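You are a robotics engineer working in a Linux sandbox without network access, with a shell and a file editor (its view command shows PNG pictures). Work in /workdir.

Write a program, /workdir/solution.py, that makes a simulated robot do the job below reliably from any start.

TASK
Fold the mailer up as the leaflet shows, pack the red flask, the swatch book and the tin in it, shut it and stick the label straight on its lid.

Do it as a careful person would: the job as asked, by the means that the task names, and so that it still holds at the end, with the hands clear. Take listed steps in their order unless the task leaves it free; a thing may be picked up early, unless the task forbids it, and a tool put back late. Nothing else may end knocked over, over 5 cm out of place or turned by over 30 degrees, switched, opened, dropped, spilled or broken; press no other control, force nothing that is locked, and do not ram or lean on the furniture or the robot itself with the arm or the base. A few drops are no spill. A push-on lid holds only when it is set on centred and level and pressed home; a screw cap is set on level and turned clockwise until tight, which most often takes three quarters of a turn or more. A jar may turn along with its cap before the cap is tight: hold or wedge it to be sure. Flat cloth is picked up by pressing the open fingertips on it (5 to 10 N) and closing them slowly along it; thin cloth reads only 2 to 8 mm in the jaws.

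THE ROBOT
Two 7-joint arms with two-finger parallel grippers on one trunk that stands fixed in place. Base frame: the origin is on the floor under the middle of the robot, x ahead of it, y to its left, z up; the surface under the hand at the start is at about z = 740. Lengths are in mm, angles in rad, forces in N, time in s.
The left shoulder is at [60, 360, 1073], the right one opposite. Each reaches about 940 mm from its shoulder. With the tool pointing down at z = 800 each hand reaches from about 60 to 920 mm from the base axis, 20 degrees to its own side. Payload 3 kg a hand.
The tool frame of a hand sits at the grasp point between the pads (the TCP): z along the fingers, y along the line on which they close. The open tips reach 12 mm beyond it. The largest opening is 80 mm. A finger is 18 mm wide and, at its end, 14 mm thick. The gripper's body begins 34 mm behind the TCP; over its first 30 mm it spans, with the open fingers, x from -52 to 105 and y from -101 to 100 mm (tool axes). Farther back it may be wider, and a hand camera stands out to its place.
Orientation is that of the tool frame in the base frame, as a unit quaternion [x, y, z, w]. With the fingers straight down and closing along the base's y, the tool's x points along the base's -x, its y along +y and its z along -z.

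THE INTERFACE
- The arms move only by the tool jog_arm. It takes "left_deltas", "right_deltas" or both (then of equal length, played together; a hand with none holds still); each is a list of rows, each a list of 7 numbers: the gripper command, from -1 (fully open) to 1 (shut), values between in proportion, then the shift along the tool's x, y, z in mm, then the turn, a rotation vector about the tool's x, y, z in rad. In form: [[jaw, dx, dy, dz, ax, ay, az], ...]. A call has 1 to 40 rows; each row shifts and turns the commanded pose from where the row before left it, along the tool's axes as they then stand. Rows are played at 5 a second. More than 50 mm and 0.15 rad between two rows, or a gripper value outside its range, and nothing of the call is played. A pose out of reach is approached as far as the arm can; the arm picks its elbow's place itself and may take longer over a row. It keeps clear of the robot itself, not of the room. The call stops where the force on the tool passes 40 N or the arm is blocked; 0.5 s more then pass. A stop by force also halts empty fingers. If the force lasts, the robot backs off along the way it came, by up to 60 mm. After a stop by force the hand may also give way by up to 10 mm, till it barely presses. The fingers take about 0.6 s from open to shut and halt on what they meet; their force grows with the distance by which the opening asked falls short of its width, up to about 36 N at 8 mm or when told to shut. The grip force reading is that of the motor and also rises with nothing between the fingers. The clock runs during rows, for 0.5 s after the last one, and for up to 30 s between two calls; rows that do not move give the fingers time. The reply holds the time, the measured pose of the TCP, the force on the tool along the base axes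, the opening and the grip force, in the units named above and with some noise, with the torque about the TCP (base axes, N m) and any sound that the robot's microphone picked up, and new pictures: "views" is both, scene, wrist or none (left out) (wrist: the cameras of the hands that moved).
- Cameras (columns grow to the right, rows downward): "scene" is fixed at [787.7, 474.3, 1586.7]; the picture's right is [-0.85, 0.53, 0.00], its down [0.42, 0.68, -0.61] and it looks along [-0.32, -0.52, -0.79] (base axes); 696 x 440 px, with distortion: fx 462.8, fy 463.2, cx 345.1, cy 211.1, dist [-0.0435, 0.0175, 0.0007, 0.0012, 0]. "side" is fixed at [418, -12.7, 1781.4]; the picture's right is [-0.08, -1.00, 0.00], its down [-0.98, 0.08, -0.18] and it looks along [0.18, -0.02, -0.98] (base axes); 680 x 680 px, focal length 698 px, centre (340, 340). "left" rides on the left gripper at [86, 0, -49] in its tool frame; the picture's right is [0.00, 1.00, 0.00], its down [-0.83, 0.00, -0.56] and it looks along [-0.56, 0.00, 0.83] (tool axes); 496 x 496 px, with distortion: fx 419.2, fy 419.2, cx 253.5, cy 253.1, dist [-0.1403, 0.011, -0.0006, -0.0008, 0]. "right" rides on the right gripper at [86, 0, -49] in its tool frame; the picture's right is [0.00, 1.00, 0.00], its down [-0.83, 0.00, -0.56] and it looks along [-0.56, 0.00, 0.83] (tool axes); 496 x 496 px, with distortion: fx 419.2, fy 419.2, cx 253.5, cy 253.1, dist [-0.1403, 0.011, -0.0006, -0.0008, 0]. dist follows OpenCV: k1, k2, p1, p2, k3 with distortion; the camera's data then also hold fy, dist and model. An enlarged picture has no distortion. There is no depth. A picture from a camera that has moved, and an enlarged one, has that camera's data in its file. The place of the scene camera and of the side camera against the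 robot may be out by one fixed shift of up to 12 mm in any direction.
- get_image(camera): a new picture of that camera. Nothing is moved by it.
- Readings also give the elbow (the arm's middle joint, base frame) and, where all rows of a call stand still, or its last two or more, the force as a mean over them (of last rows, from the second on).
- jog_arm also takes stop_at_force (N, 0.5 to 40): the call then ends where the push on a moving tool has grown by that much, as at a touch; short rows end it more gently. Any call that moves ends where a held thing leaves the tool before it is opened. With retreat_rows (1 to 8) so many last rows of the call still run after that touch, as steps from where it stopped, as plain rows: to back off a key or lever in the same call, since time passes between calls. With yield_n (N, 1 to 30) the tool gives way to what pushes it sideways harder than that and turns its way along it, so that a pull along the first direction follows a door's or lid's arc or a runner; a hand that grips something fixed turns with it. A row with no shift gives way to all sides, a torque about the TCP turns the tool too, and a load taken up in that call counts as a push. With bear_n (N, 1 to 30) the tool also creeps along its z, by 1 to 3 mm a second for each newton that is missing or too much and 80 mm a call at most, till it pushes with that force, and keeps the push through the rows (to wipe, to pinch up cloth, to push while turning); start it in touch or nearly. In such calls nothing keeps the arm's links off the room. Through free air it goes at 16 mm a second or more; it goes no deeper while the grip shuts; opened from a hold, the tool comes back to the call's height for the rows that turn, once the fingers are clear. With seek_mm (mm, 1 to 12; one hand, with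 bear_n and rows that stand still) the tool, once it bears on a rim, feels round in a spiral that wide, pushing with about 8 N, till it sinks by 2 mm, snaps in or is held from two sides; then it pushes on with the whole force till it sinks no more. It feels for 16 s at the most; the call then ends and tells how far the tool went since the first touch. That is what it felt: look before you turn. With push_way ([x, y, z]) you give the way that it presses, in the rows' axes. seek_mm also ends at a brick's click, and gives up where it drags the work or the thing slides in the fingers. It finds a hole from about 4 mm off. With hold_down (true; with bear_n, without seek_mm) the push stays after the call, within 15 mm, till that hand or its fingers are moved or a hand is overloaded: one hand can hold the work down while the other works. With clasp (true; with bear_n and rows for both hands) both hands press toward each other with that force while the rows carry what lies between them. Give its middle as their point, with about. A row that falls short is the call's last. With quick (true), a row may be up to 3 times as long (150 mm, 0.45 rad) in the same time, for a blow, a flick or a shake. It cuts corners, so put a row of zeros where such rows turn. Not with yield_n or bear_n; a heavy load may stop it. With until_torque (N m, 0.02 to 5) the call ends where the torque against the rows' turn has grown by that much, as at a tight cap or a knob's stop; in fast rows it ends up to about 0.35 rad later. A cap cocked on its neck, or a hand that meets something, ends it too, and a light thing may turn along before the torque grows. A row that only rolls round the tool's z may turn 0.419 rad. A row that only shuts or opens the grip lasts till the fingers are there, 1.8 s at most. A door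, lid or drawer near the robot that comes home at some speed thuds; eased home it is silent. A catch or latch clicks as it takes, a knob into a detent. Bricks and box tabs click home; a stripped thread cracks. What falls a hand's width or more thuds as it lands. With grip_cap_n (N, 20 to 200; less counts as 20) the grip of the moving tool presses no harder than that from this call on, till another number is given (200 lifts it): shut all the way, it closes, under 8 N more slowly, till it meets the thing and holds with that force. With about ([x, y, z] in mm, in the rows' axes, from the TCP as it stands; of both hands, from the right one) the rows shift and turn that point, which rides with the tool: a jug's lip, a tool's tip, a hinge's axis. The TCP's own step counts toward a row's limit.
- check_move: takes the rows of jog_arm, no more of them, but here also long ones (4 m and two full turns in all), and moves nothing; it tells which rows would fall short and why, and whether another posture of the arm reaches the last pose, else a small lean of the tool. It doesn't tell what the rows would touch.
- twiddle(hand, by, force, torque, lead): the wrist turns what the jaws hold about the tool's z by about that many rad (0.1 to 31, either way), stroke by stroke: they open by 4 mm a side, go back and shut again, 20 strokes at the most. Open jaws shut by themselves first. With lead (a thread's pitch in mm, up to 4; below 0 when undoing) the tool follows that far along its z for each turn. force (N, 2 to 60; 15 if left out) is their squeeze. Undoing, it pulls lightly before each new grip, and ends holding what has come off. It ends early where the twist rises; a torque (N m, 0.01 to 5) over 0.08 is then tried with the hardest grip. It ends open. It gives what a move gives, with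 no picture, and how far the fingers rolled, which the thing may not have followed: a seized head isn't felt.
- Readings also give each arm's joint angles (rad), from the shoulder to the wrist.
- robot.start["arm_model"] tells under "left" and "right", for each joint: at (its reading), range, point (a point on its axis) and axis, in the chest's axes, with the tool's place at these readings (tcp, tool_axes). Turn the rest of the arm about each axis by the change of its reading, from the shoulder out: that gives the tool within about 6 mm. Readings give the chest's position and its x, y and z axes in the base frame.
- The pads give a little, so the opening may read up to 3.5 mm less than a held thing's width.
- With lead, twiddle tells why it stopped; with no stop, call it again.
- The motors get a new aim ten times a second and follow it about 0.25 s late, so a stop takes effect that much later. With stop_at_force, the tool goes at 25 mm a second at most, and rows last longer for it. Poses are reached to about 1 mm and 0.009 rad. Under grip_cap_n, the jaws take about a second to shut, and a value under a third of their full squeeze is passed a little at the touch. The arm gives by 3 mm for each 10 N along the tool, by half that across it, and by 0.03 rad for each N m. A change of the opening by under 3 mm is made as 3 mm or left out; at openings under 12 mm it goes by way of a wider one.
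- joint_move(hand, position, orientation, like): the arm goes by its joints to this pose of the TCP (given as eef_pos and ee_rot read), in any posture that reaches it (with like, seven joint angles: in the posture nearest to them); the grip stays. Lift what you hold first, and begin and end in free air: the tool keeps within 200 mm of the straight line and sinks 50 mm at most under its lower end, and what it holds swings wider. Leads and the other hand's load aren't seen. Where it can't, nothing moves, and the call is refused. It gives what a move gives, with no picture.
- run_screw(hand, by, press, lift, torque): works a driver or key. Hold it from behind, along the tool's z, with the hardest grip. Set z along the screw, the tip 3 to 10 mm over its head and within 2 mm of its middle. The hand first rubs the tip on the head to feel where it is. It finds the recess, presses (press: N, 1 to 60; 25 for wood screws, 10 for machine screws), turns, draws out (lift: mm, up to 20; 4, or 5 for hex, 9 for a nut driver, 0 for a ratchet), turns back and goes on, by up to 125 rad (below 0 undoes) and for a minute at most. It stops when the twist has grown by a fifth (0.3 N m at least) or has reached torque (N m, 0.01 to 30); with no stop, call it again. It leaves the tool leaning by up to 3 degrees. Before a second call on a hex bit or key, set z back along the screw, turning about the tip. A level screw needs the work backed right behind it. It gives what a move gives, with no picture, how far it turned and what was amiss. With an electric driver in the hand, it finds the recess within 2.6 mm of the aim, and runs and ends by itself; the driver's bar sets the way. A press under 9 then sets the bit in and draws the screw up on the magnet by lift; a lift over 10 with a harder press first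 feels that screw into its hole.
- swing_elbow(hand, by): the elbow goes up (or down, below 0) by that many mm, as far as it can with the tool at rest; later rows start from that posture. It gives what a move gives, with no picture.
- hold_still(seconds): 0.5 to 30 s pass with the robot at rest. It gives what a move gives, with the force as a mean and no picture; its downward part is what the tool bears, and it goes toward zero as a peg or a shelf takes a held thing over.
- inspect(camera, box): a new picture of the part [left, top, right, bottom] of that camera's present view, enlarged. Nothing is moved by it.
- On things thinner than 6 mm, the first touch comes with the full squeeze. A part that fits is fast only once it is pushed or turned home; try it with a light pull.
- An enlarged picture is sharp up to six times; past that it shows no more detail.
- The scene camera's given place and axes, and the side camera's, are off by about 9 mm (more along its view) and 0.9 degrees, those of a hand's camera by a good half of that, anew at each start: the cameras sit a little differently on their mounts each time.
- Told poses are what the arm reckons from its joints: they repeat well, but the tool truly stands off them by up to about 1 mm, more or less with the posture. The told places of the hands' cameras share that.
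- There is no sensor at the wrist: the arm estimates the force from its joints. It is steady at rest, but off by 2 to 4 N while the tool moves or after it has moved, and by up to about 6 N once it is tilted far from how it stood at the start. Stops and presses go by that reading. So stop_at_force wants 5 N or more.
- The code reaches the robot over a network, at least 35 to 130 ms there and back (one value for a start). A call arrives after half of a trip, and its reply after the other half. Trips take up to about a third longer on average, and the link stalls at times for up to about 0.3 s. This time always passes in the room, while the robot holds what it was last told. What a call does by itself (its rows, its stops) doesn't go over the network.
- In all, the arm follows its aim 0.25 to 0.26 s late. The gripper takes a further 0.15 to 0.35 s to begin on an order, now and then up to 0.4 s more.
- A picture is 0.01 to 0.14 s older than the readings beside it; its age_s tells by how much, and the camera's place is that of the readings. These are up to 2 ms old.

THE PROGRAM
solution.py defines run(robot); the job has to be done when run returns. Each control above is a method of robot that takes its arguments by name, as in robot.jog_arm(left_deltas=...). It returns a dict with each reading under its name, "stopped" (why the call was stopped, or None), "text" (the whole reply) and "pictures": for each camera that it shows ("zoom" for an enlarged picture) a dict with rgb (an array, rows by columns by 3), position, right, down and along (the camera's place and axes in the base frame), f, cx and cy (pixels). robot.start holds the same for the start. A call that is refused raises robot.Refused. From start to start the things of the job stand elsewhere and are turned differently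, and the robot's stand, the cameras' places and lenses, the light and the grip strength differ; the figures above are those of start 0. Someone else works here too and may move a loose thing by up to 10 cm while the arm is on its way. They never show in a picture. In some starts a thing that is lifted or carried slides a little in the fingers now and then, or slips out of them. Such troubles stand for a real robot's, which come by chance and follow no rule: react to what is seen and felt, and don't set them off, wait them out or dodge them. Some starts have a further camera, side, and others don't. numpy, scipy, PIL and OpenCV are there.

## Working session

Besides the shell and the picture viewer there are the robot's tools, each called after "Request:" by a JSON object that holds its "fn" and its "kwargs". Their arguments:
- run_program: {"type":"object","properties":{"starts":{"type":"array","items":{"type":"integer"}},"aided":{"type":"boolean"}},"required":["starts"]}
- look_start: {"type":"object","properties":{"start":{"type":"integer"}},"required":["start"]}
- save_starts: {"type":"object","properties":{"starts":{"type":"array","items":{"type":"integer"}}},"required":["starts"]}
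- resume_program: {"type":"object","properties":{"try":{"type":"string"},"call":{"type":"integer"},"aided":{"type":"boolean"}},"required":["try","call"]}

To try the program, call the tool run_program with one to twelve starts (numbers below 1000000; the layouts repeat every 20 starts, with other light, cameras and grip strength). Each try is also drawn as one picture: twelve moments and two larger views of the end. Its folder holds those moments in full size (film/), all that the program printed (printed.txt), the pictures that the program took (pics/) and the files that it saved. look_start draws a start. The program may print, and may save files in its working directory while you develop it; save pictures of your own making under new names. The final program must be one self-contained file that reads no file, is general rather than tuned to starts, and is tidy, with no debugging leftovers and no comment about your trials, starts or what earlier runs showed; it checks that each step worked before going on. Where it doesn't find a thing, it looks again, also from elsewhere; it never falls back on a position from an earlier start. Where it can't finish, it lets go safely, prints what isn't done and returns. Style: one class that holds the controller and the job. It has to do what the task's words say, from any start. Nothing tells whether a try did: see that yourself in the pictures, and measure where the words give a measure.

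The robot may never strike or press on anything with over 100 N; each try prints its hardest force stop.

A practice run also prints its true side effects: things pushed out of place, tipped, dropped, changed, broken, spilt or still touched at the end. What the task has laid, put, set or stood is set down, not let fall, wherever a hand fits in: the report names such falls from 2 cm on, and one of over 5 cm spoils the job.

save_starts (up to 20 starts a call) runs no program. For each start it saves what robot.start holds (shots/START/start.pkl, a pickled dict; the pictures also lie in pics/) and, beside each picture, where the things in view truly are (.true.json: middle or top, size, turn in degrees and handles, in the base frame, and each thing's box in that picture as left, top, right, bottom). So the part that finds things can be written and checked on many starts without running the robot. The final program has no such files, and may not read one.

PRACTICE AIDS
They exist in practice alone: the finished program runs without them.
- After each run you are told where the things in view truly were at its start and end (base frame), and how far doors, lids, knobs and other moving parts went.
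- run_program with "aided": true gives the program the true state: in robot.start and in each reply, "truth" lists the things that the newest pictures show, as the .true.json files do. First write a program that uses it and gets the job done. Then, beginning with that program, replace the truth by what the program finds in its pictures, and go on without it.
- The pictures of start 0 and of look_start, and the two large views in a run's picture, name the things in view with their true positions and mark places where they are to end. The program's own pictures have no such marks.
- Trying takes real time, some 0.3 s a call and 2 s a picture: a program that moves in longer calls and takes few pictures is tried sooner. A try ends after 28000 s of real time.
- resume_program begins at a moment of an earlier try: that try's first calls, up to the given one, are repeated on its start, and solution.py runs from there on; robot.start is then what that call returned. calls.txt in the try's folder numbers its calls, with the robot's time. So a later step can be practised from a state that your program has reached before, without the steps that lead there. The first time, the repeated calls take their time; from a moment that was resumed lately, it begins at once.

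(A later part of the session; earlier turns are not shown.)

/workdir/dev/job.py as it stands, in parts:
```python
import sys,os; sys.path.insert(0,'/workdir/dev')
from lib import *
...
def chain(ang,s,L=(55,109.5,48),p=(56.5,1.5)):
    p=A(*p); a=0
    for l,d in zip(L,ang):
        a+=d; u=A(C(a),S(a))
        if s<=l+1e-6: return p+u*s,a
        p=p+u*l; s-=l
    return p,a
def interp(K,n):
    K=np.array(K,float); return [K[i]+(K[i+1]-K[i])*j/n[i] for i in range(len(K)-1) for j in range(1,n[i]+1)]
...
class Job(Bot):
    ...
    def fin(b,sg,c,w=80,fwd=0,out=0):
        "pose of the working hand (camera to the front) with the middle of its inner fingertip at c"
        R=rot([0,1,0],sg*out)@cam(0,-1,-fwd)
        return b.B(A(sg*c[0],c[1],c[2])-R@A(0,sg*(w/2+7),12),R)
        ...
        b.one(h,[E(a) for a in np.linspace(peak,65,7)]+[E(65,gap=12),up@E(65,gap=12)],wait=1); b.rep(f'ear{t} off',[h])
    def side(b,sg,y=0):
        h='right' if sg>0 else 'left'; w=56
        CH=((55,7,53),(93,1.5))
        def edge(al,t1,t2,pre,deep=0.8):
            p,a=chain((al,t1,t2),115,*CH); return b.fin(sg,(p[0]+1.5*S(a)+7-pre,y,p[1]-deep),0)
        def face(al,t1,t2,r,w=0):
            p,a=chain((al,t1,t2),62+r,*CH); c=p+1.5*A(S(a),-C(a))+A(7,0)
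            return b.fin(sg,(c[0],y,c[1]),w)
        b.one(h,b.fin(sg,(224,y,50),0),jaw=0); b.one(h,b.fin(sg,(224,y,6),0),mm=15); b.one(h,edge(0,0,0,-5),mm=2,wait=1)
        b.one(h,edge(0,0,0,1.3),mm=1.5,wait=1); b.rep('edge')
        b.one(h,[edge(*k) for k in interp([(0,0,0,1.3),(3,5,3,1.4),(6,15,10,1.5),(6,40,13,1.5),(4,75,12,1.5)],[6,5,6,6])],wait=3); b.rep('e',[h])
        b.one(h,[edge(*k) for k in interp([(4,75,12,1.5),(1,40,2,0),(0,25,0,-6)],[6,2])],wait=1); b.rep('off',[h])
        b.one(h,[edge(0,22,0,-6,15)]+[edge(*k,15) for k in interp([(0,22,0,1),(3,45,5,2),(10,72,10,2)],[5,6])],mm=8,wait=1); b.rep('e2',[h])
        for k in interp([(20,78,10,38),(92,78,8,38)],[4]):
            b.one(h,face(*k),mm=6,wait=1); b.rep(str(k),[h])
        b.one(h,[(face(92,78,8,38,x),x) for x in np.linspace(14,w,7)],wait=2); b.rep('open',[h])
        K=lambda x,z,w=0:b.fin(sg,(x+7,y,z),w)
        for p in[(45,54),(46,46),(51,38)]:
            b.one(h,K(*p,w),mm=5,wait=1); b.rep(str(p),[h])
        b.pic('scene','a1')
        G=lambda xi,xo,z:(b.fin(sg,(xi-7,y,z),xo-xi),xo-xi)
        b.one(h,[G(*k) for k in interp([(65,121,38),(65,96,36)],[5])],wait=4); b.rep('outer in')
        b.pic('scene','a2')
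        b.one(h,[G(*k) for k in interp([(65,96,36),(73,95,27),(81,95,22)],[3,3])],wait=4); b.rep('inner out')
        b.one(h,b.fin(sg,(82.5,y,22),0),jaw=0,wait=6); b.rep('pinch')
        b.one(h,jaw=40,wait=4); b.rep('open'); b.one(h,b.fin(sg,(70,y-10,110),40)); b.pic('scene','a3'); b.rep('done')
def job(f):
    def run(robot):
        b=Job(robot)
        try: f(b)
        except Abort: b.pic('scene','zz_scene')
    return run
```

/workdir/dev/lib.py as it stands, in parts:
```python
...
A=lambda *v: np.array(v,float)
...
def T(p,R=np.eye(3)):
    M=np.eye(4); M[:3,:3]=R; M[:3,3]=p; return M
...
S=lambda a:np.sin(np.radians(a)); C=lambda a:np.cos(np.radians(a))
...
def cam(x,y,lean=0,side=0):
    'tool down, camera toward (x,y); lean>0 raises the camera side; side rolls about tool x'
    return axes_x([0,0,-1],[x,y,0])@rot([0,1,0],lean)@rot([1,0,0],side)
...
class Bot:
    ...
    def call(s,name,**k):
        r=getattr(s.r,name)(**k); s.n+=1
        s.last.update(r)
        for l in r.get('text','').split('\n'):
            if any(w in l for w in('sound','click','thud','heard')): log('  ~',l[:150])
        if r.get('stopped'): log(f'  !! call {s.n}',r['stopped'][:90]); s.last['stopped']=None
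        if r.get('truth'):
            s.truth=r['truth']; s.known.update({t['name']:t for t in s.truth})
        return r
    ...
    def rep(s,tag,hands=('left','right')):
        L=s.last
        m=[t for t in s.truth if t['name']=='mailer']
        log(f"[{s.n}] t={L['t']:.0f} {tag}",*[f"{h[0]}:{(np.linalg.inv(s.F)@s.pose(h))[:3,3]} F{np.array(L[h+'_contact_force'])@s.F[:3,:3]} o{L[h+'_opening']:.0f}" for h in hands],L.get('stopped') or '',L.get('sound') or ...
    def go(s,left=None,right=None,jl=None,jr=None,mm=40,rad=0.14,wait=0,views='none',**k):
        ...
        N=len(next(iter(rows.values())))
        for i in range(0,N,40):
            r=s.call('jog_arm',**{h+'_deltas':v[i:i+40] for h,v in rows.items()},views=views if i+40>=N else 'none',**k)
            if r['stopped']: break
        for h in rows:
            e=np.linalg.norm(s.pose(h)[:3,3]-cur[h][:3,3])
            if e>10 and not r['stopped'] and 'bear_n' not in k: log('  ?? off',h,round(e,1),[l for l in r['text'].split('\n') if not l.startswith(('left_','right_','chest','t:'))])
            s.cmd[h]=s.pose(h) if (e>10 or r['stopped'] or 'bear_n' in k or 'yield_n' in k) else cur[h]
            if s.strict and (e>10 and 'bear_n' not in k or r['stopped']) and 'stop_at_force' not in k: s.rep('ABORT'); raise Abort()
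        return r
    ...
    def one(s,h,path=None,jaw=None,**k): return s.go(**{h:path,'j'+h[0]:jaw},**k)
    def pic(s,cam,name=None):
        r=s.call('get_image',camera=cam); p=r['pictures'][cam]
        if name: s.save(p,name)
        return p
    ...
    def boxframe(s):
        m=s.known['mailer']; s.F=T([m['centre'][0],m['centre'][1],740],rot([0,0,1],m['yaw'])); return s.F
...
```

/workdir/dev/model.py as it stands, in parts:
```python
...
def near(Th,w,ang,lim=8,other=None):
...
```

Request:
{"fn": "resume_program", "kwargs": {"try": "028_start18", "call": 50, "aided": true}}

```text
start 18: the program ran to its end; ended at 193 s after 24 calls; force stops 0; side effects: proof box front is still touched; picture: runs/031_start18/film.png
truly, at the start (base frame, mm): mailer middle [542.0, 18.0, 742.0], turned -149.0 degrees; red flask middle [513.0, 276.0, 749.0], turned 25.0 degrees; mailer inside top [544.0, 15.0, 743.0], turned -149.0 degrees; swatch book middle [590.0, 340.0, 748.0], turned 2.0 degrees; tin middle [415.0, 385.0, 749.0], turned -53.0 degrees; label middle [451.0, -357.0, 815.0], turned -65.0 degrees; mailer tuck flap middle [667.0, -192.0, 741.0], turned to 0.0 degrees (shut 90.0, open 0.0); mailer lid middle [627.0, -125.0, 742.0], turned to 0.0 degrees (shut 90.0, open 0.0); mailer left lid wing middle [715.0, -74.0, 742.0], turned to 0.0 degrees (shut 90.0, open 0.0); mailer right lid wing middle [540.0, -178.0, 742.0], turned to -0.0 degrees (shut 90.0, open 0.0); mailer back wall middle [585.0, -54.0, 742.0], turned to -0.1 degrees (shut 90.0, open 0.0); mailer left front ear middle [598.0, 148.0, 742.0], turned to -0.0 degrees (shut 90.0, open 0.0); label feeder middle [491.0, -338.0, 777.0], turned -65.0 degrees; mailer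 left back ear middle [683.0, 6.0, 742.0], turned to -0.0 degrees (shut 90.0, open 0.0); mailer right back ear middle [486.0, -112.0, 742.0], turned to -0.0 degrees (shut 90.0, open 0.0); mailer leaflet middle [882.0, 18.0, 873.0], turned -90.0 degrees
truly, at the end (base frame, mm): mailer middle [540.0, 71.0, 741.0], turned -90.0 degrees; mailer inside top [544.0, 71.0, 743.0], turned -90.0 degrees; swatch book middle [590.0, 340.0, 748.0], turned 2.0 degrees; tin middle [415.0, 385.0, 749.0], turned -53.0 degrees; label middle [451.0, -357.0, 815.0], turned -65.0 degrees; mailer left front ear middle [483.0, 186.0, 768.0], turned to -0.0 degrees (shut 90.0, open 0.0); mailer front wall middle [484.0, 71.0, 769.0], turned to 89.5 degrees (shut 90.0, open 0.0); mailer left outer wall middle [540.0, 192.0, 742.0], turned to 0.1 degrees (shut 90.0, open 0.0); mailer right front ear middle [509.0, -23.0, 768.0], turned to 79.5 degrees (shut 90.0, open 0.0); mailer right back ear middle [579.0, -23.0, 772.0], turned to 79.2 degrees (shut 90.0, open 0.0); mailer right lid wing middle [631.0, -31.0, 847.0], turned to -0.0 degrees (shut 90.0, open 0.0); mailer right inner wall middle [541.0, -96.0, 777.0], turned to 0.2 degrees (shut 90.0, open 0.0); mailer right outer wall middle [541.0, -50.0, 746.0], turned to 8.4 degrees (shut 90.0, open 0.0); mailer right wall top middle [541.0, -79.0, 752.0], turned to 46.5 degrees (shut 90.0, open 0.0); mailer left back ear middle [602.0, 186.0, 767.0], turned to -0.8 degrees (shut 90.0, open 0.0); mailer back wall middle [603.0, 71.0, 769.0], turned to 77.9 degrees (shut 90.0, open 0.0)
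truly, parts that move: mailer tuck flap turns from 90 (shut) to 0 (open) degrees: 0 at the start, 0 to 0 on the way, 0 at the end; mailer lid turns from 90 (shut) to 0 (open) degrees: 0 at the start, -11 to 0 on the way, -11 at the end; mailer left lid wing turns from 90 (shut) to 0 (open) degrees: 0 at the start, 0 to 0 on the way, -0 at the end; mailer right lid wing turns from 90 (shut) to 0 (open) degrees: -0 at the start, -0 to -0 on the way, -0 at the end; mailer back wall turns from 90 (shut) to 0 (open) degrees: -0.1 at the start, -0.1 to 78.7 on the way, 77.9 at the end; mailer left front ear turns from 90 (shut) to 0 (open) degrees: -0 at the start, -0 to -0 on the way, -0 at the end; mailer left back ear turns from 90 (shut) to 0 (open) degrees: -0 at the start, -0.9 to -0 on the way, -0.8 at the end; mailer right back ear turns from 90 (shut) to 0 (open) degrees: -0 at the start, -0 to 81.8 on the way, 79.2 at the end
```

```bash
cd /workdir; dev/L 250; tail -1 $(ls -d runs/* | tail -1)/calls.txt
```

```text
/workdir/runs/031_start18
[5] t=157 edge l:[-59.4 -55.9  31.4] F[-0.9 -0.3 10.1] o3 r:[221.3   0.   12.1] F[ 3.9 -2.5  1.5] o0   | bw=75 fw=90 rbe=82 rfe=80 ([540.0, 71.0, 741.0], -90.0, 0)
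[6] t=163 e r:[161.7   0.2  75.5] F[2.2 0.4 0.5] o0   | bw=75 fw=90 rbe=82 rfe=80 riw=12 row=3 rwt=77 ([540.0, 71.0, 741.0], -90.0, 0)
[7] t=165 off r:[222.4   0.2  36.5] F[ 0.1 -1.4  0.8] o0   | bw=75 fw=90 rbe=82 rfe=80 riw=1 rwt=38 ([540.0, 71.0, 742.0], -90.0, 0)
[8] t=169 e2 r:[159.2   0.3  66.6] F[ 3.6 -1.5  0.8] o0   | bw=75 fw=90 rbe=82 rfe=80 riw=9 row=9 rwt=77 ([540.0, 71.0, 742.0], -90.0, 0)
[9] t=171 [38.  78.   9.5 38. ] r:[126.2   0.8  84. ] F[ 2.2 -0.   0.2] o0   | bw=75 fw=89 rbe=82 rfe=81 riw=8 row=26 rwt=91 ([541.0, 71.0, 742.0], -90.0, 0)
[10] t=173 [56. 78.  9. 38.] r:[102.5   0.6  86.5] F[-0.9 -1.7 -0.6] o0   | bw=75 fw=90 rbe=82 rfe=80 row=8 rwt=46 ([541.0, 71.0, 741.0], -90.0, 0)
[11] t=174 [74.  78.   8.5 38. ] r:[79.7  1.  82.3] F[-0.2 -0.1  0.9] o0   | bw=75 fw=90 l=-11 rbe=82 rfe=80 row=8 rwt=46 ([540.0, 71.0, 741.0], -90.0, 0)
[12] t=176 [92. 78.  8. 38.] r:[59.8  0.3 71.5] F[-0.8 -2.   1.5] o0   | bw=75 fw=90 l=-11 rbe=82 rfe=80 row=8 rwt=46 ([540.0, 71.0, 742.0], -90.0, 0)
[13] t=178 open r:[87.4  0.8 71.3] F[-0.1 -1.7 -2.1] o56   | bw=75 fw=90 rbe=82 rfe=80 row=8 rwt=46 ([540.0, 71.0, 742.0], -90.0, 0)
[14] t=180 (45, 54) r:[86.7  1.  64.9] F[-0.5 -0.8  0.8] o56   | bw=75 fw=90 rbe=82 rfe=80 row=8 rwt=46 ([540.0, 71.0, 742.0], -90.0, 0)
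[15] t=181 (46, 46) r:[87.6  0.2 56. ] F[-0.2 -0.6  0.9] o56   | bw=75 fw=90 rbe=82 rfe=80 row=8 rwt=46 ([540.0, 71.0, 741.0], -90.0, 0)
[16] t=182 (51, 38) r:[92.2  0.5 48.8] F[-0.  -0.6  0. ] o56   | bw=75 fw=90 rbe=82 rfe=80 row=8 rwt=46 ([540.0, 71.0, 742.0], -90.0, 0)
[18] t=184 outer in l:[-59.3 -55.7  31.3] F[-0.5  1.5  9.7] o3 r:[80.   0.7 46.5] F[ 0.8 -1.7 -0.4] o31   | bw=75 fw=90 l=-11 rbe=82 rfe=86 row=8 rwt=46 ([540.0, 71.0, 742.0], -90.0, 0)
[20] t=187 inner out l:[-59.3 -55.6  31.3] F[-0.3  1.6  9.5] o3 r:[87.2  0.7 32.8] F[ 1.7 -4.1  1.1] o14   | bw=78 fw=90 rbe=79 rfe=87 row=8 rwt=46 ([541.0, 71.0, 741.0], -90.0, 0)
[21] t=189 pinch l:[-59.2 -55.6  31.3] F[-0.1  1.5  9.5] o3 r:[89.1  0.5 32.4] F[ 2.7 -3.3 -0.3] o3   | bw=79 fw=89 rbe=82 rfe=91 row=8 rwt=46 ([541.0, 71.0, 742.0], -89.0, 0)
[22] t=191 open l:[-59.2 -55.7  31.3] F[-0.2  1.5  9.6] o3 r:[89.1  0.4 32.4] F[ 0.9 -2.6 -0.2] o40   | bw=78 fw=90 rbe=79 rfe=80 row=8 rwt=46 ([541.0, 71.0, 741.0], -90.0, 0)
[24] t=192 done l:[-59.3 -55.7  31.2] F[-0.8  1.2 10.3] o3 r:[ 96.1  -9.8 120.3] F[-0.5  0.  -0.4] o40   | bw=78 fw=90 rbe=79 rfe=80 row=8 rwt=46 ([540.0, 71.0, 742.0], -90.0, 0)
74 192.5 s get_image
```

```bash
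cd /workdir
python3 - <<'E'
s=open('dev/job.py').read()
a=s.index("    def side(b"); e=s.index("def job(f)")
s=s[:a]+'''    def side(b,sg,y=0):
        h='right' if sg>0 else 'left'; w=56
        CH=((55,7,53),(93,1.5))
        def edge(al,ta,pre,deep=0.8):
            p,a=chain((al,ta*.55,ta*.45),115,*CH); return b.fin(sg,(p[0]+1.5*S(a)+7-pre,y,p[1]-deep),0)
        def face(al,t1,t2,r,w,t,k=7):
            p,a=chain((al,t1,t2),62+r,*CH); c=p+1.5*A(S(a),-C(a))+k*A(C(t),-S(t))
            return b.fin(sg,(c[0],y,c[1]),w,0,t),w
        def G(x,z,w,t):
            "outer pad corner at (x,z)"
            c=A(x,z)-(w+7)*A(C(t),-S(t)); return b.fin(sg,(c[0],y,c[1]),w,0,t),w
        b.one(h,b.fin(sg,(224,y,50),0),jaw=0); b.one(h,b.fin(sg,(224,y,6),0),mm=15); b.one(h,edge(0,0,-5),mm=2,wait=1)
        b.one(h,edge(0,0,1.3),mm=1.5,wait=1); b.rep('edge')
        b.one(h,[edge(*k) for k in interp([(0,0,1.3),(5,8,1.4),(14,20,1.5),(30,22,1.5)],[6,5,6])],wait=1); b.rep('e',[h])
        b.one(h,[edge(*k) for k in interp([(30,22,1.5),(55,22,1)],[7])],wait=5); b.rep('e',[h])
        b.one(h,[edge(*k) for k in interp([(55,22,1),(26,12,0),(18,0,-8)],[7,2])],wait=1); b.rep('off',[h])
        b.one(h,[edge(14,0,-6,18)]+[edge(*k,18) for k in interp([(14,4,1),(30,16,2),(60,18,2)],[4,6])],mm=8,wait=1); b.rep('e2',[h])
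        b.one(h,[face(*k) for k in interp([(66,9,6,35,0,6),(90,8,6,35,20,22),(90,25,8,35,w,22)],[6,6])],mm=8,wait=2); b.rep('up',[h])
        b.one(h,[face(*k) for k in interp([(90,25,8,35,w,22),(90,58,8,38,w,22)],[6])],mm=8,wait=2); b.rep('t66',[h])
        for k in [(102,46,w,22),(98,36,48,20),(96,34,42,8),(96,31,34,0),(95.5,25,24,0),(95.5,22,14,0)]:
            b.one(h,[G(*k)],mm=3,rad=.06,wait=3); b.rep(str(k),[h])
            if k[2] in(48,34): b.pic('scene','a%d'%(60-k[2]))
        b.one(h,b.fin(sg,(82.5,y,22),0),jaw=0,wait=6); b.rep('pinch')
        b.one(h,jaw=40,wait=4); b.rep('open'); b.one(h,b.fin(sg,(70,y-10,110),40)); b.pic('scene','a3'); b.rep('done')
'''+s[e:]
open('dev/job.py','w').write(s)
E
```

```text
(no output)
```

Request:
{"fn": "resume_program", "kwargs": {"try": "028_start18", "call": 50, "aided": true}}

```text
start 18: the program ran to its end; ended at 187 s after 17 calls; force stops 0; side effects: proof box front is still touched; proof box right side is still touched; proof box right inner is still touched; picture: runs/032_start18/film.png
truly, at the start (base frame, mm): mailer middle [542.0, 18.0, 742.0], turned -149.0 degrees; red flask middle [513.0, 276.0, 749.0], turned 25.0 degrees; mailer inside top [544.0, 15.0, 743.0], turned -149.0 degrees; swatch book middle [590.0, 340.0, 748.0], turned 2.0 degrees; tin middle [415.0, 385.0, 749.0], turned -53.0 degrees; label middle [451.0, -357.0, 815.0], turned -65.0 degrees; mailer tuck flap middle [667.0, -192.0, 741.0], turned to 0.0 degrees (shut 90.0, open 0.0); mailer lid middle [627.0, -125.0, 742.0], turned to 0.0 degrees (shut 90.0, open 0.0); mailer left lid wing middle [715.0, -74.0, 742.0], turned to 0.0 degrees (shut 90.0, open 0.0); mailer right lid wing middle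 [540.0, -178.0, 742.0], turned to -0.0 degrees (shut 90.0, open 0.0); mailer back wall middle [585.0, -54.0, 742.0], turned to -0.1 degrees (shut 90.0, open 0.0); mailer left front ear middle [598.0, 148.0, 742.0], turned to -0.0 degrees (shut 90.0, open 0.0); label feeder middle [491.0, -338.0, 777.0], turned -65.0 degrees; mailer left back ear middle [683.0, 6.0, 742.0], turned to -0.0 degrees (shut 90.0, open 0.0); mailer right back ear middle [486.0, -112.0, 742.0], turned to -0.0 degrees (shut 90.0, open 0.0); mailer leaflet middle [882.0, 18.0, 873.0], turned -90.0 degrees
truly, at the end (base frame, mm): mailer middle [540.0, 71.0, 742.0], turned -90.0 degrees; mailer inside top [544.0, 71.0, 743.0], turned -90.0 degrees; swatch book middle [590.0, 340.0, 748.0], turned 2.0 degrees; tin middle [415.0, 385.0, 749.0], turned -53.0 degrees; label middle [451.0, -357.0, 815.0], turned -65.0 degrees; mailer right inner wall middle [541.0, 0.0, 781.0], turned to 92.2 degrees (shut 90.0, open 0.0); mailer right wall top middle [541.0, -20.0, 799.0], turned to 46.0 degrees (shut 90.0, open 0.0); mailer right outer wall middle [541.0, -23.0, 769.0], turned to 89.5 degrees (shut 90.0, open 0.0); mailer right front ear middle [509.0, -19.0, 768.0], turned to 89.5 degrees (shut 90.0, open 0.0); mailer right back ear middle [580.0, -18.0, 773.0], turned to 91.6 degrees (shut 90.0, open 0.0); mailer left front ear middle [483.0, 186.0, 768.0], turned to -0.0 degrees (shut 90.0, open 0.0); mailer front wall middle [484.0, 71.0, 769.0], turned to 89.5 degrees (shut 90.0, open 0.0); mailer left outer wall middle [540.0, 192.0, 742.0], turned to 0.1 degrees (shut 90.0, open 0.0); mailer back wall middle [604.0, 71.0, 768.0], turned to 75.6 degrees (shut 90.0, open 0.0); mailer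 right lid wing middle [635.0, -31.0, 845.0], turned to -0.0 degrees (shut 90.0, open 0.0); mailer lid middle [634.0, 71.0, 844.0], turned to -11.0 degrees (shut 90.0, open 0.0)
truly, parts that move: mailer tuck flap turns from 90 (shut) to 0 (open) degrees: 0 at the start, 0 to 0 on the way, 0 at the end; mailer lid turns from 90 (shut) to 0 (open) degrees: 0 at the start, -11 to 0 on the way, -11 at the end; mailer left lid wing turns from 90 (shut) to 0 (open) degrees: 0 at the start, 0 to 0 on the way, -0 at the end; mailer right lid wing turns from 90 (shut) to 0 (open) degrees: -0 at the start, -0 to -0 on the way, -0 at the end; mailer back wall turns from 90 (shut) to 0 (open) degrees: -0.1 at the start, -0.1 to 75.6 on the way, 75.6 at the end; mailer left front ear turns from 90 (shut) to 0 (open) degrees: -0 at the start, -0 to -0 on the way, -0 at the end; mailer left back ear turns from 90 (shut) to 0 (open) degrees: -0 at the start, -0.9 to -0 on the way, -0.8 at the end; mailer right back ear turns from 90 (shut) to 0 (open) degrees: -0 at the start, -0 to 101.4 on the way, 91.6 at the end
```

```bash
cd /workdir; dev/L 250; tail -1 $(ls -d runs/* | tail -1)/calls.txt
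```

```text
/workdir/runs/032_start18
[5] t=157 edge l:[-59.4 -55.9  31.4] F[-0.9 -0.1 10. ] o3 r:[221.5   0.3  12.4] F[ 3.7 -3.1  3.3] o0   | bw=75 fw=90 rbe=82 rfe=80 ([540.0, 71.0, 742.0], -90.0, 0)
[6] t=161 e r:[191.4   0.5  86.3] F[ 4.2  0.5 -1.8] o0   | bw=75 fw=89 rbe=82 rfe=81 riw=13 row=28 rwt=14 ([540.0, 71.0, 741.0], -90.0, 0)
[7] t=164 e r:[153.4   0.4 115.6] F[ 3.6 -0.3  1.9] o0   | bw=75 fw=90 rbe=82 rfe=87 riw=12 row=53 rwt=13 ([540.0, 71.0, 741.0], -90.0, 0)
[8] t=167 off r:[224.1   0.5  47.5] F[ 0.5 -1.5  1.1] o0   | bw=75 fw=90 rbe=82 rfe=82 riw=1 row=24 rwt=1 ([540.0, 71.0, 742.0], -90.0, 0)
[9] t=173 e2 r:[147.4   0.9 101.5] F[ 3.6 -0.2  3.3] o0   | bw=75 fw=90 rbe=82 rfe=87 riw=11 row=59 rwt=12 ([541.0, 71.0, 741.0], -90.0, 0)
[10] t=176 up r:[115.4   0.8  89. ] F[-0.5 -0.5  5.2] o56   | bw=74 fw=90 rbe=92 rfe=90 riw=13 row=90 rwt=21 ([541.0, 71.0, 741.0], -90.0, 0)
[11] t=178 t66 r:[96.7  1.  72.4] F[2.3 0.5 0.6] o56   | bw=75 fw=90 rbe=97 rfe=90 riw=13 row=90 rwt=53 ([541.0, 71.0, 741.0], -90.0, 0)
[12] t=181 (102, 46, 56, 22) r:[80.3  0.8 67.7] F[2.6 0.2 1.3] o56   | bw=75 fw=90 l=-11 rbe=101 rfe=90 riw=13 row=90 rwt=67 ([541.0, 71.0, 741.0], -90.0, 0)
[13] t=183 (98, 36, 48, 20) r:[78.6  0.7 56.1] F[0.5 1.  3. ] o48   | bw=75 fw=90 rbe=95 rfe=89 riw=45 row=88 rwt=60 ([541.0, 71.0, 741.0], -90.0, 0)
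[15] t=185 (96, 34, 42, 8) r:[76.4  0.7 49.3] F[ 0.7 -2.3  3.5] o42   | bw=75 fw=90 l=-11 rbe=94 rfe=90 riw=70 row=90 rwt=53 ([541.0, 71.0, 741.0], -90.0, 0)
  !! call 16 stopped in row 6 (right hand): the held thing left the tool; the commanded pose is now the
[16] t=187 ABORT l:[-59.2 -55.6  31.3] F[1.  0.6 0. ] o3 r:[78.5  0.5 45.4] F[ 0.4 -2.   3.1] o34   | bw=76 fw=90 l=-11 rbe=92 rfe=90 riw=92 row=90 rwt=46 ([540.0, 71.0, 742.0], -90.0, 0)
67 187.3 s get_image
```

```bash
cd /workdir; python3 - <<'E'
s=open('dev/lib.py').read()
s=s.replace("r['stopped'][:90]","r['stopped'][:200]")
s=s.replace("            if s.strict and (e>10 and 'bear_n' not in k or r['stopped'])","            if r['stopped'] and 'left the tool' in r['stopped']: return s.go(**{g:(cur[g],(1-s.jaw[g])*40) for g in rows},mm=3,rad=.06,wait=wait)\n            if s.strict and (e>10 and 'bear_n' not in k or r['stopped'])")
open('dev/lib.py','w').write(s)
E
cat > solution.py <<'E'
import sys,os; sys.path.insert(0,'/workdir/dev')
from job import *
@job
def run(b):
    b.boxframe(); sg=1; y=0; h='right'; b.jaw['left']=1
    b.go(left=T((0,0,-3))@b.cmd['left'],mm=1)
    def G(x,z,w,t):
        c=A(x,z)-(w+7)*A(C(t),-S(t)); return b.fin(sg,(c[0],y,c[1]),w,0,t),w
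    for k in [(95.5,25,24,0),(95.5,22,14,0)]:
        b.one(h,[G(*k)],mm=3,rad=.06,wait=3); b.rep(str(k))
    b.one(h,b.fin(sg,(82.5,y,22),0),jaw=0,wait=6); b.rep('pinch')
    b.pic('scene','a1')
    b.one(h,jaw=40,wait=4); b.rep('open'); b.one(h,b.fin(sg,(70,y-10,110),40)); b.pic('scene','a3'); b.rep('done')
E
```

```text
(no output)
```

Request:
{"fn": "resume_program", "kwargs": {"try": "032_start18", "call": 67, "aided": true}}

```text
start 18: the program ran to its end; ended at 199 s after 8 calls; force stops 0; side effects: proof box front is still touched; picture: runs/033_start18/film.png
truly, at the start (base frame, mm): mailer middle [542.0, 18.0, 742.0], turned -149.0 degrees; red flask middle [513.0, 276.0, 749.0], turned 25.0 degrees; mailer inside top [544.0, 15.0, 743.0], turned -149.0 degrees; swatch book middle [590.0, 340.0, 748.0], turned 2.0 degrees; tin middle [415.0, 385.0, 749.0], turned -53.0 degrees; label middle [451.0, -357.0, 815.0], turned -65.0 degrees; mailer tuck flap middle [667.0, -192.0, 741.0], turned to 0.0 degrees (shut 90.0, open 0.0); mailer lid middle [627.0, -125.0, 742.0], turned to 0.0 degrees (shut 90.0, open 0.0); mailer left lid wing middle [715.0, -74.0, 742.0], turned to 0.0 degrees (shut 90.0, open 0.0); mailer right lid wing middle [540.0, -178.0, 742.0], turned to -0.0 degrees (shut 90.0, open 0.0); mailer back wall middle [585.0, -54.0, 742.0], turned to -0.1 degrees (shut 90.0, open 0.0); mailer left front ear middle [598.0, 148.0, 742.0], turned to -0.0 degrees (shut 90.0, open 0.0); label feeder middle [491.0, -338.0, 777.0], turned -65.0 degrees; mailer left back ear middle [683.0, 6.0, 742.0], turned to -0.0 degrees (shut 90.0, open 0.0); mailer right back ear middle [486.0, -112.0, 742.0], turned to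 -0.0 degrees (shut 90.0, open 0.0); mailer leaflet middle [882.0, 18.0, 873.0], turned -90.0 degrees
truly, at the end (base frame, mm): mailer middle [540.0, 70.0, 741.0], turned -90.0 degrees; mailer inside top [544.0, 70.0, 743.0], turned -90.0 degrees; swatch book middle [590.0, 340.0, 748.0], turned 2.0 degrees; tin middle [415.0, 385.0, 749.0], turned -53.0 degrees; label middle [451.0, -357.0, 815.0], turned -65.0 degrees; mailer left front ear middle [484.0, 185.0, 768.0], turned to -0.0 degrees (shut 90.0, open 0.0); mailer right inner wall middle [540.0, -35.0, 804.0], turned to 66.0 degrees (shut 90.0, open 0.0); mailer front wall middle [484.0, 70.0, 769.0], turned to 89.6 degrees (shut 90.0, open 0.0); mailer right wall top middle [540.0, -58.0, 788.0], turned to 33.8 degrees (shut 90.0, open 0.0); mailer left outer wall middle [541.0, 191.0, 742.0], turned to 0.1 degrees (shut 90.0, open 0.0); mailer right front ear middle [508.0, -21.0, 768.0], turned to 86.3 degrees (shut 90.0, open 0.0); mailer right outer wall middle [540.0, -41.0, 763.0], turned to 50.8 degrees (shut 90.0, open 0.0); mailer right lid wing middle [630.0, -32.0, 847.0], turned to -0.0 degrees (shut 90.0, open 0.0); mailer right back ear middle [578.0, -23.0, 772.0], turned to 81.8 degrees (shut 90.0, open 0.0); mailer left back ear middle [603.0, 185.0, 767.0], turned to -0.8 degrees (shut 90.0, open 0.0); mailer back wall middle [603.0, 70.0, 769.0], turned to 78.0 degrees (shut 90.0, open 0.0)
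truly, parts that move: mailer tuck flap turns from 90 (shut) to 0 (open) degrees: 0 at the start, 0 to 0 on the way, 0 at the end; mailer lid turns from 90 (shut) to 0 (open) degrees: 0 at the start, -11 to 0 on the way, -11 at the end; mailer left lid wing turns from 90 (shut) to 0 (open) degrees: 0 at the start, 0 to 0 on the way, -0 at the end; mailer right lid wing turns from 90 (shut) to 0 (open) degrees: -0 at the start, -0 to -0 on the way, -0 at the end; mailer back wall turns from 90 (shut) to 0 (open) degrees: -0.1 at the start, -0.1 to 79.2 on the way, 78 at the end; mailer left front ear turns from 90 (shut) to 0 (open) degrees: -0 at the start, -0 to -0 on the way, -0 at the end; mailer left back ear turns from 90 (shut) to 0 (open) degrees: -0 at the start, -0.9 to -0 on the way, -0.8 at the end; mailer right back ear turns from 90 (shut) to 0 (open) degrees: -0 at the start, -0 to 101.4 on the way, 81.8 at the end
```

```bash
cd /workdir; dev/L 250; tail -1 $(ls -d runs/* | tail -1)/calls.txt
```

```text
/workdir/runs/033_start18
[2] t=190 (95.5, 25, 24, 0) l:[-59.3 -55.4  31.2] F[-0.7 -0.7  7.6] o3 r:[81.9  1.  43.4] F[ 3.2 -4.4 12.4] o26   | bw=76 fw=90 l=-11 rbe=91 rfe=90 riw=106 row=90 rwt=42 ([541.0, 71.0, 741.0], -90.0, 0)
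[3] t=192 (95.5, 22, 14, 0) l:[-59.3 -55.4  31.2] F[-0.2 -0.5  7.9] o3 r:[84.2  0.8 41.6] F[-4.3 -4.1 15.1] o22   | bw=77 fw=90 rbe=89 rfe=90 riw=112 row=89 rwt=43 ([541.0, 71.0, 741.0], -90.0, 0)
[4] t=195 pinch l:[-59.2 -55.4  31.2] F[-0.  -0.9  8. ] o3 r:[86.1  1.3 39.3] F[-2.3 -1.3 10.9] o18   | bw=79 fw=90 rbe=89 rfe=90 riw=116 row=90 rwt=47 ([541.0, 71.0, 741.0], -90.0, 0)
[6] t=197 open l:[-59.2 -55.3  31.2] F[ 0.2 -1.   8.1] o3 r:[86.1  0.9 39.4] F[-1.  -2.1 -0.4] o40   | bw=79 fw=90 rbe=89 rfe=89 riw=101 row=88 rwt=48 ([541.0, 71.0, 741.0], -90.0, 0)
[8] t=198 done l:[-58.7 -55.5  31.6] F[ 0.9 -0.4  7.6] o3 r:[ 96.9  -9.3 121.4] F[ 2.  -0.9 -0.3] o40   | bw=78 fw=90 rbe=82 rfe=86 riw=66 row=51 rwt=34 ([540.0, 70.0, 741.0], -90.0, 0)
75 198.6 s get_image
```

```bash
cd /workdir
cat > /tmp/t.py <<'E'
import sys,os; sys.path.insert(0,'/workdir/dev'); os.chdir('/tmp')
from job import *; from model import *
print('front')
for yh,ln in((40,20),(44,28),(46,30)):
  H=T((28,yh,17),cam(0,1,-ln))
  for a,side in((134,0),):
    W=T((28,-56.5-41*C(a)-54,12.7+41*S(a)),cam(1,0))
    print(yh,ln,near(W,80,dict(front=a),lim=25,other=(H,80)),'|',near(H,80,dict(front=a),lim=8))
print('back')
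def corner(y,h,lean=20):
    R=cam(0,1,-lean); return T(A(0,y,h)-R@A(-7,0,12),R)
for yh,ln in((-28,18),(-34,22),(-36,24),(-32,27)):
  H=T((0,yh,17),cam(0,-1,-ln))
  fw=next(f for f in range(90,30,-1) if 'front' not in near(H,80,dict(front=f),lim=0))
  for b_ in(151,):
    lid=next(l for l in range(0,-90,-1) if not any(k in near(H,80,dict(front=fw,back=b_,lid=l),lim=0) for k in('lid','tuck')))
    W=corner(56.5+45*C(b_)+1.5*S(b_),1.5+45*S(b_)-1.5*C(b_),24)
    print(yh,ln,'fw',fw,'lid',lid,near(W,0,dict(front=fw,back=b_,lid=lid),lim=30,other=(H,80)))
E
python3 /tmp/t.py
```

```text
front
40 20 palm/Osmall:-8 f-/front:-2 palm/Oneck:15 palm/Oflange:16 palm/Opalm:20 f-/Osmall:23 | f+/floor:0 f-/floor:0 f+/table:3 f-/table:3
44 28 f-/front:-2 palm/Osmall:1 | f+/floor:-1 f-/floor:-1 f+/table:2 f-/table:2 f+/back:8 f-/back:8
46 30 f-/front:-2 palm/Osmall:5 | f+/floor:-1 f-/floor:-1 f+/table:2 f-/table:2 cam/lid:5 f+/back:6 f-/back:6 cam/table:8
back
-28 18 fw 82 lid -61 small/lid:-7 f+/back:0 f-/back:0 small/Osmall:2 f+/lid:7 f-/lid:7 small/tuck:10 f+/floor:15 f-/floor:15 palm/lid:15 palm/wingL:15 palm/wingR:15 f+/table:18 f-/table:18 neck/lid:18 palm/Osmall:19 flange/lid:22 flange/tuck:22 small/Oneck:22 f+/Osmall:28 f-/Osmall:28 neck/Osmall:28 neck/wingL:28 neck/wingR:28 small/Oflange:30
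-34 22 fw 73 lid -50 f+/back:0 f-/back:0 small/lid:4 f+/lid:7 f-/lid:7 small/Osmall:10 f+/floor:15 f-/floor:15 f+/table:18 f-/table:18 palm/lid:23 palm/wingL:23 palm/wingR:23 small/tuck:26 palm/Osmall:29
-36 24 fw 69 lid -46 f+/back:0 f-/back:0 f+/lid:7 f-/lid:7 small/lid:9 small/Osmall:14 f+/floor:15 f-/floor:15 f+/table:18 f-/table:18 palm/lid:26 palm/wingL:26 palm/wingR:26
-32 27 fw 70 lid -47 f+/back:0 f-/back:0 f+/lid:7 f-/lid:7 small/lid:8 small/Osmall:14 f+/floor:15 f-/floor:15 f+/table:18 f-/table:18 palm/lid:26 palm/wingL:26 palm/wingR:26
```

```bash
cd /workdir && ls && ls dev tries 2>/dev/null
```

```text
dev
pics
runs
shots
solution.py
start0
tmp
dev:
L
__pycache__
arm.py
job.py
lib.py
model.py
mont.py
summ.py
x_back.py
```

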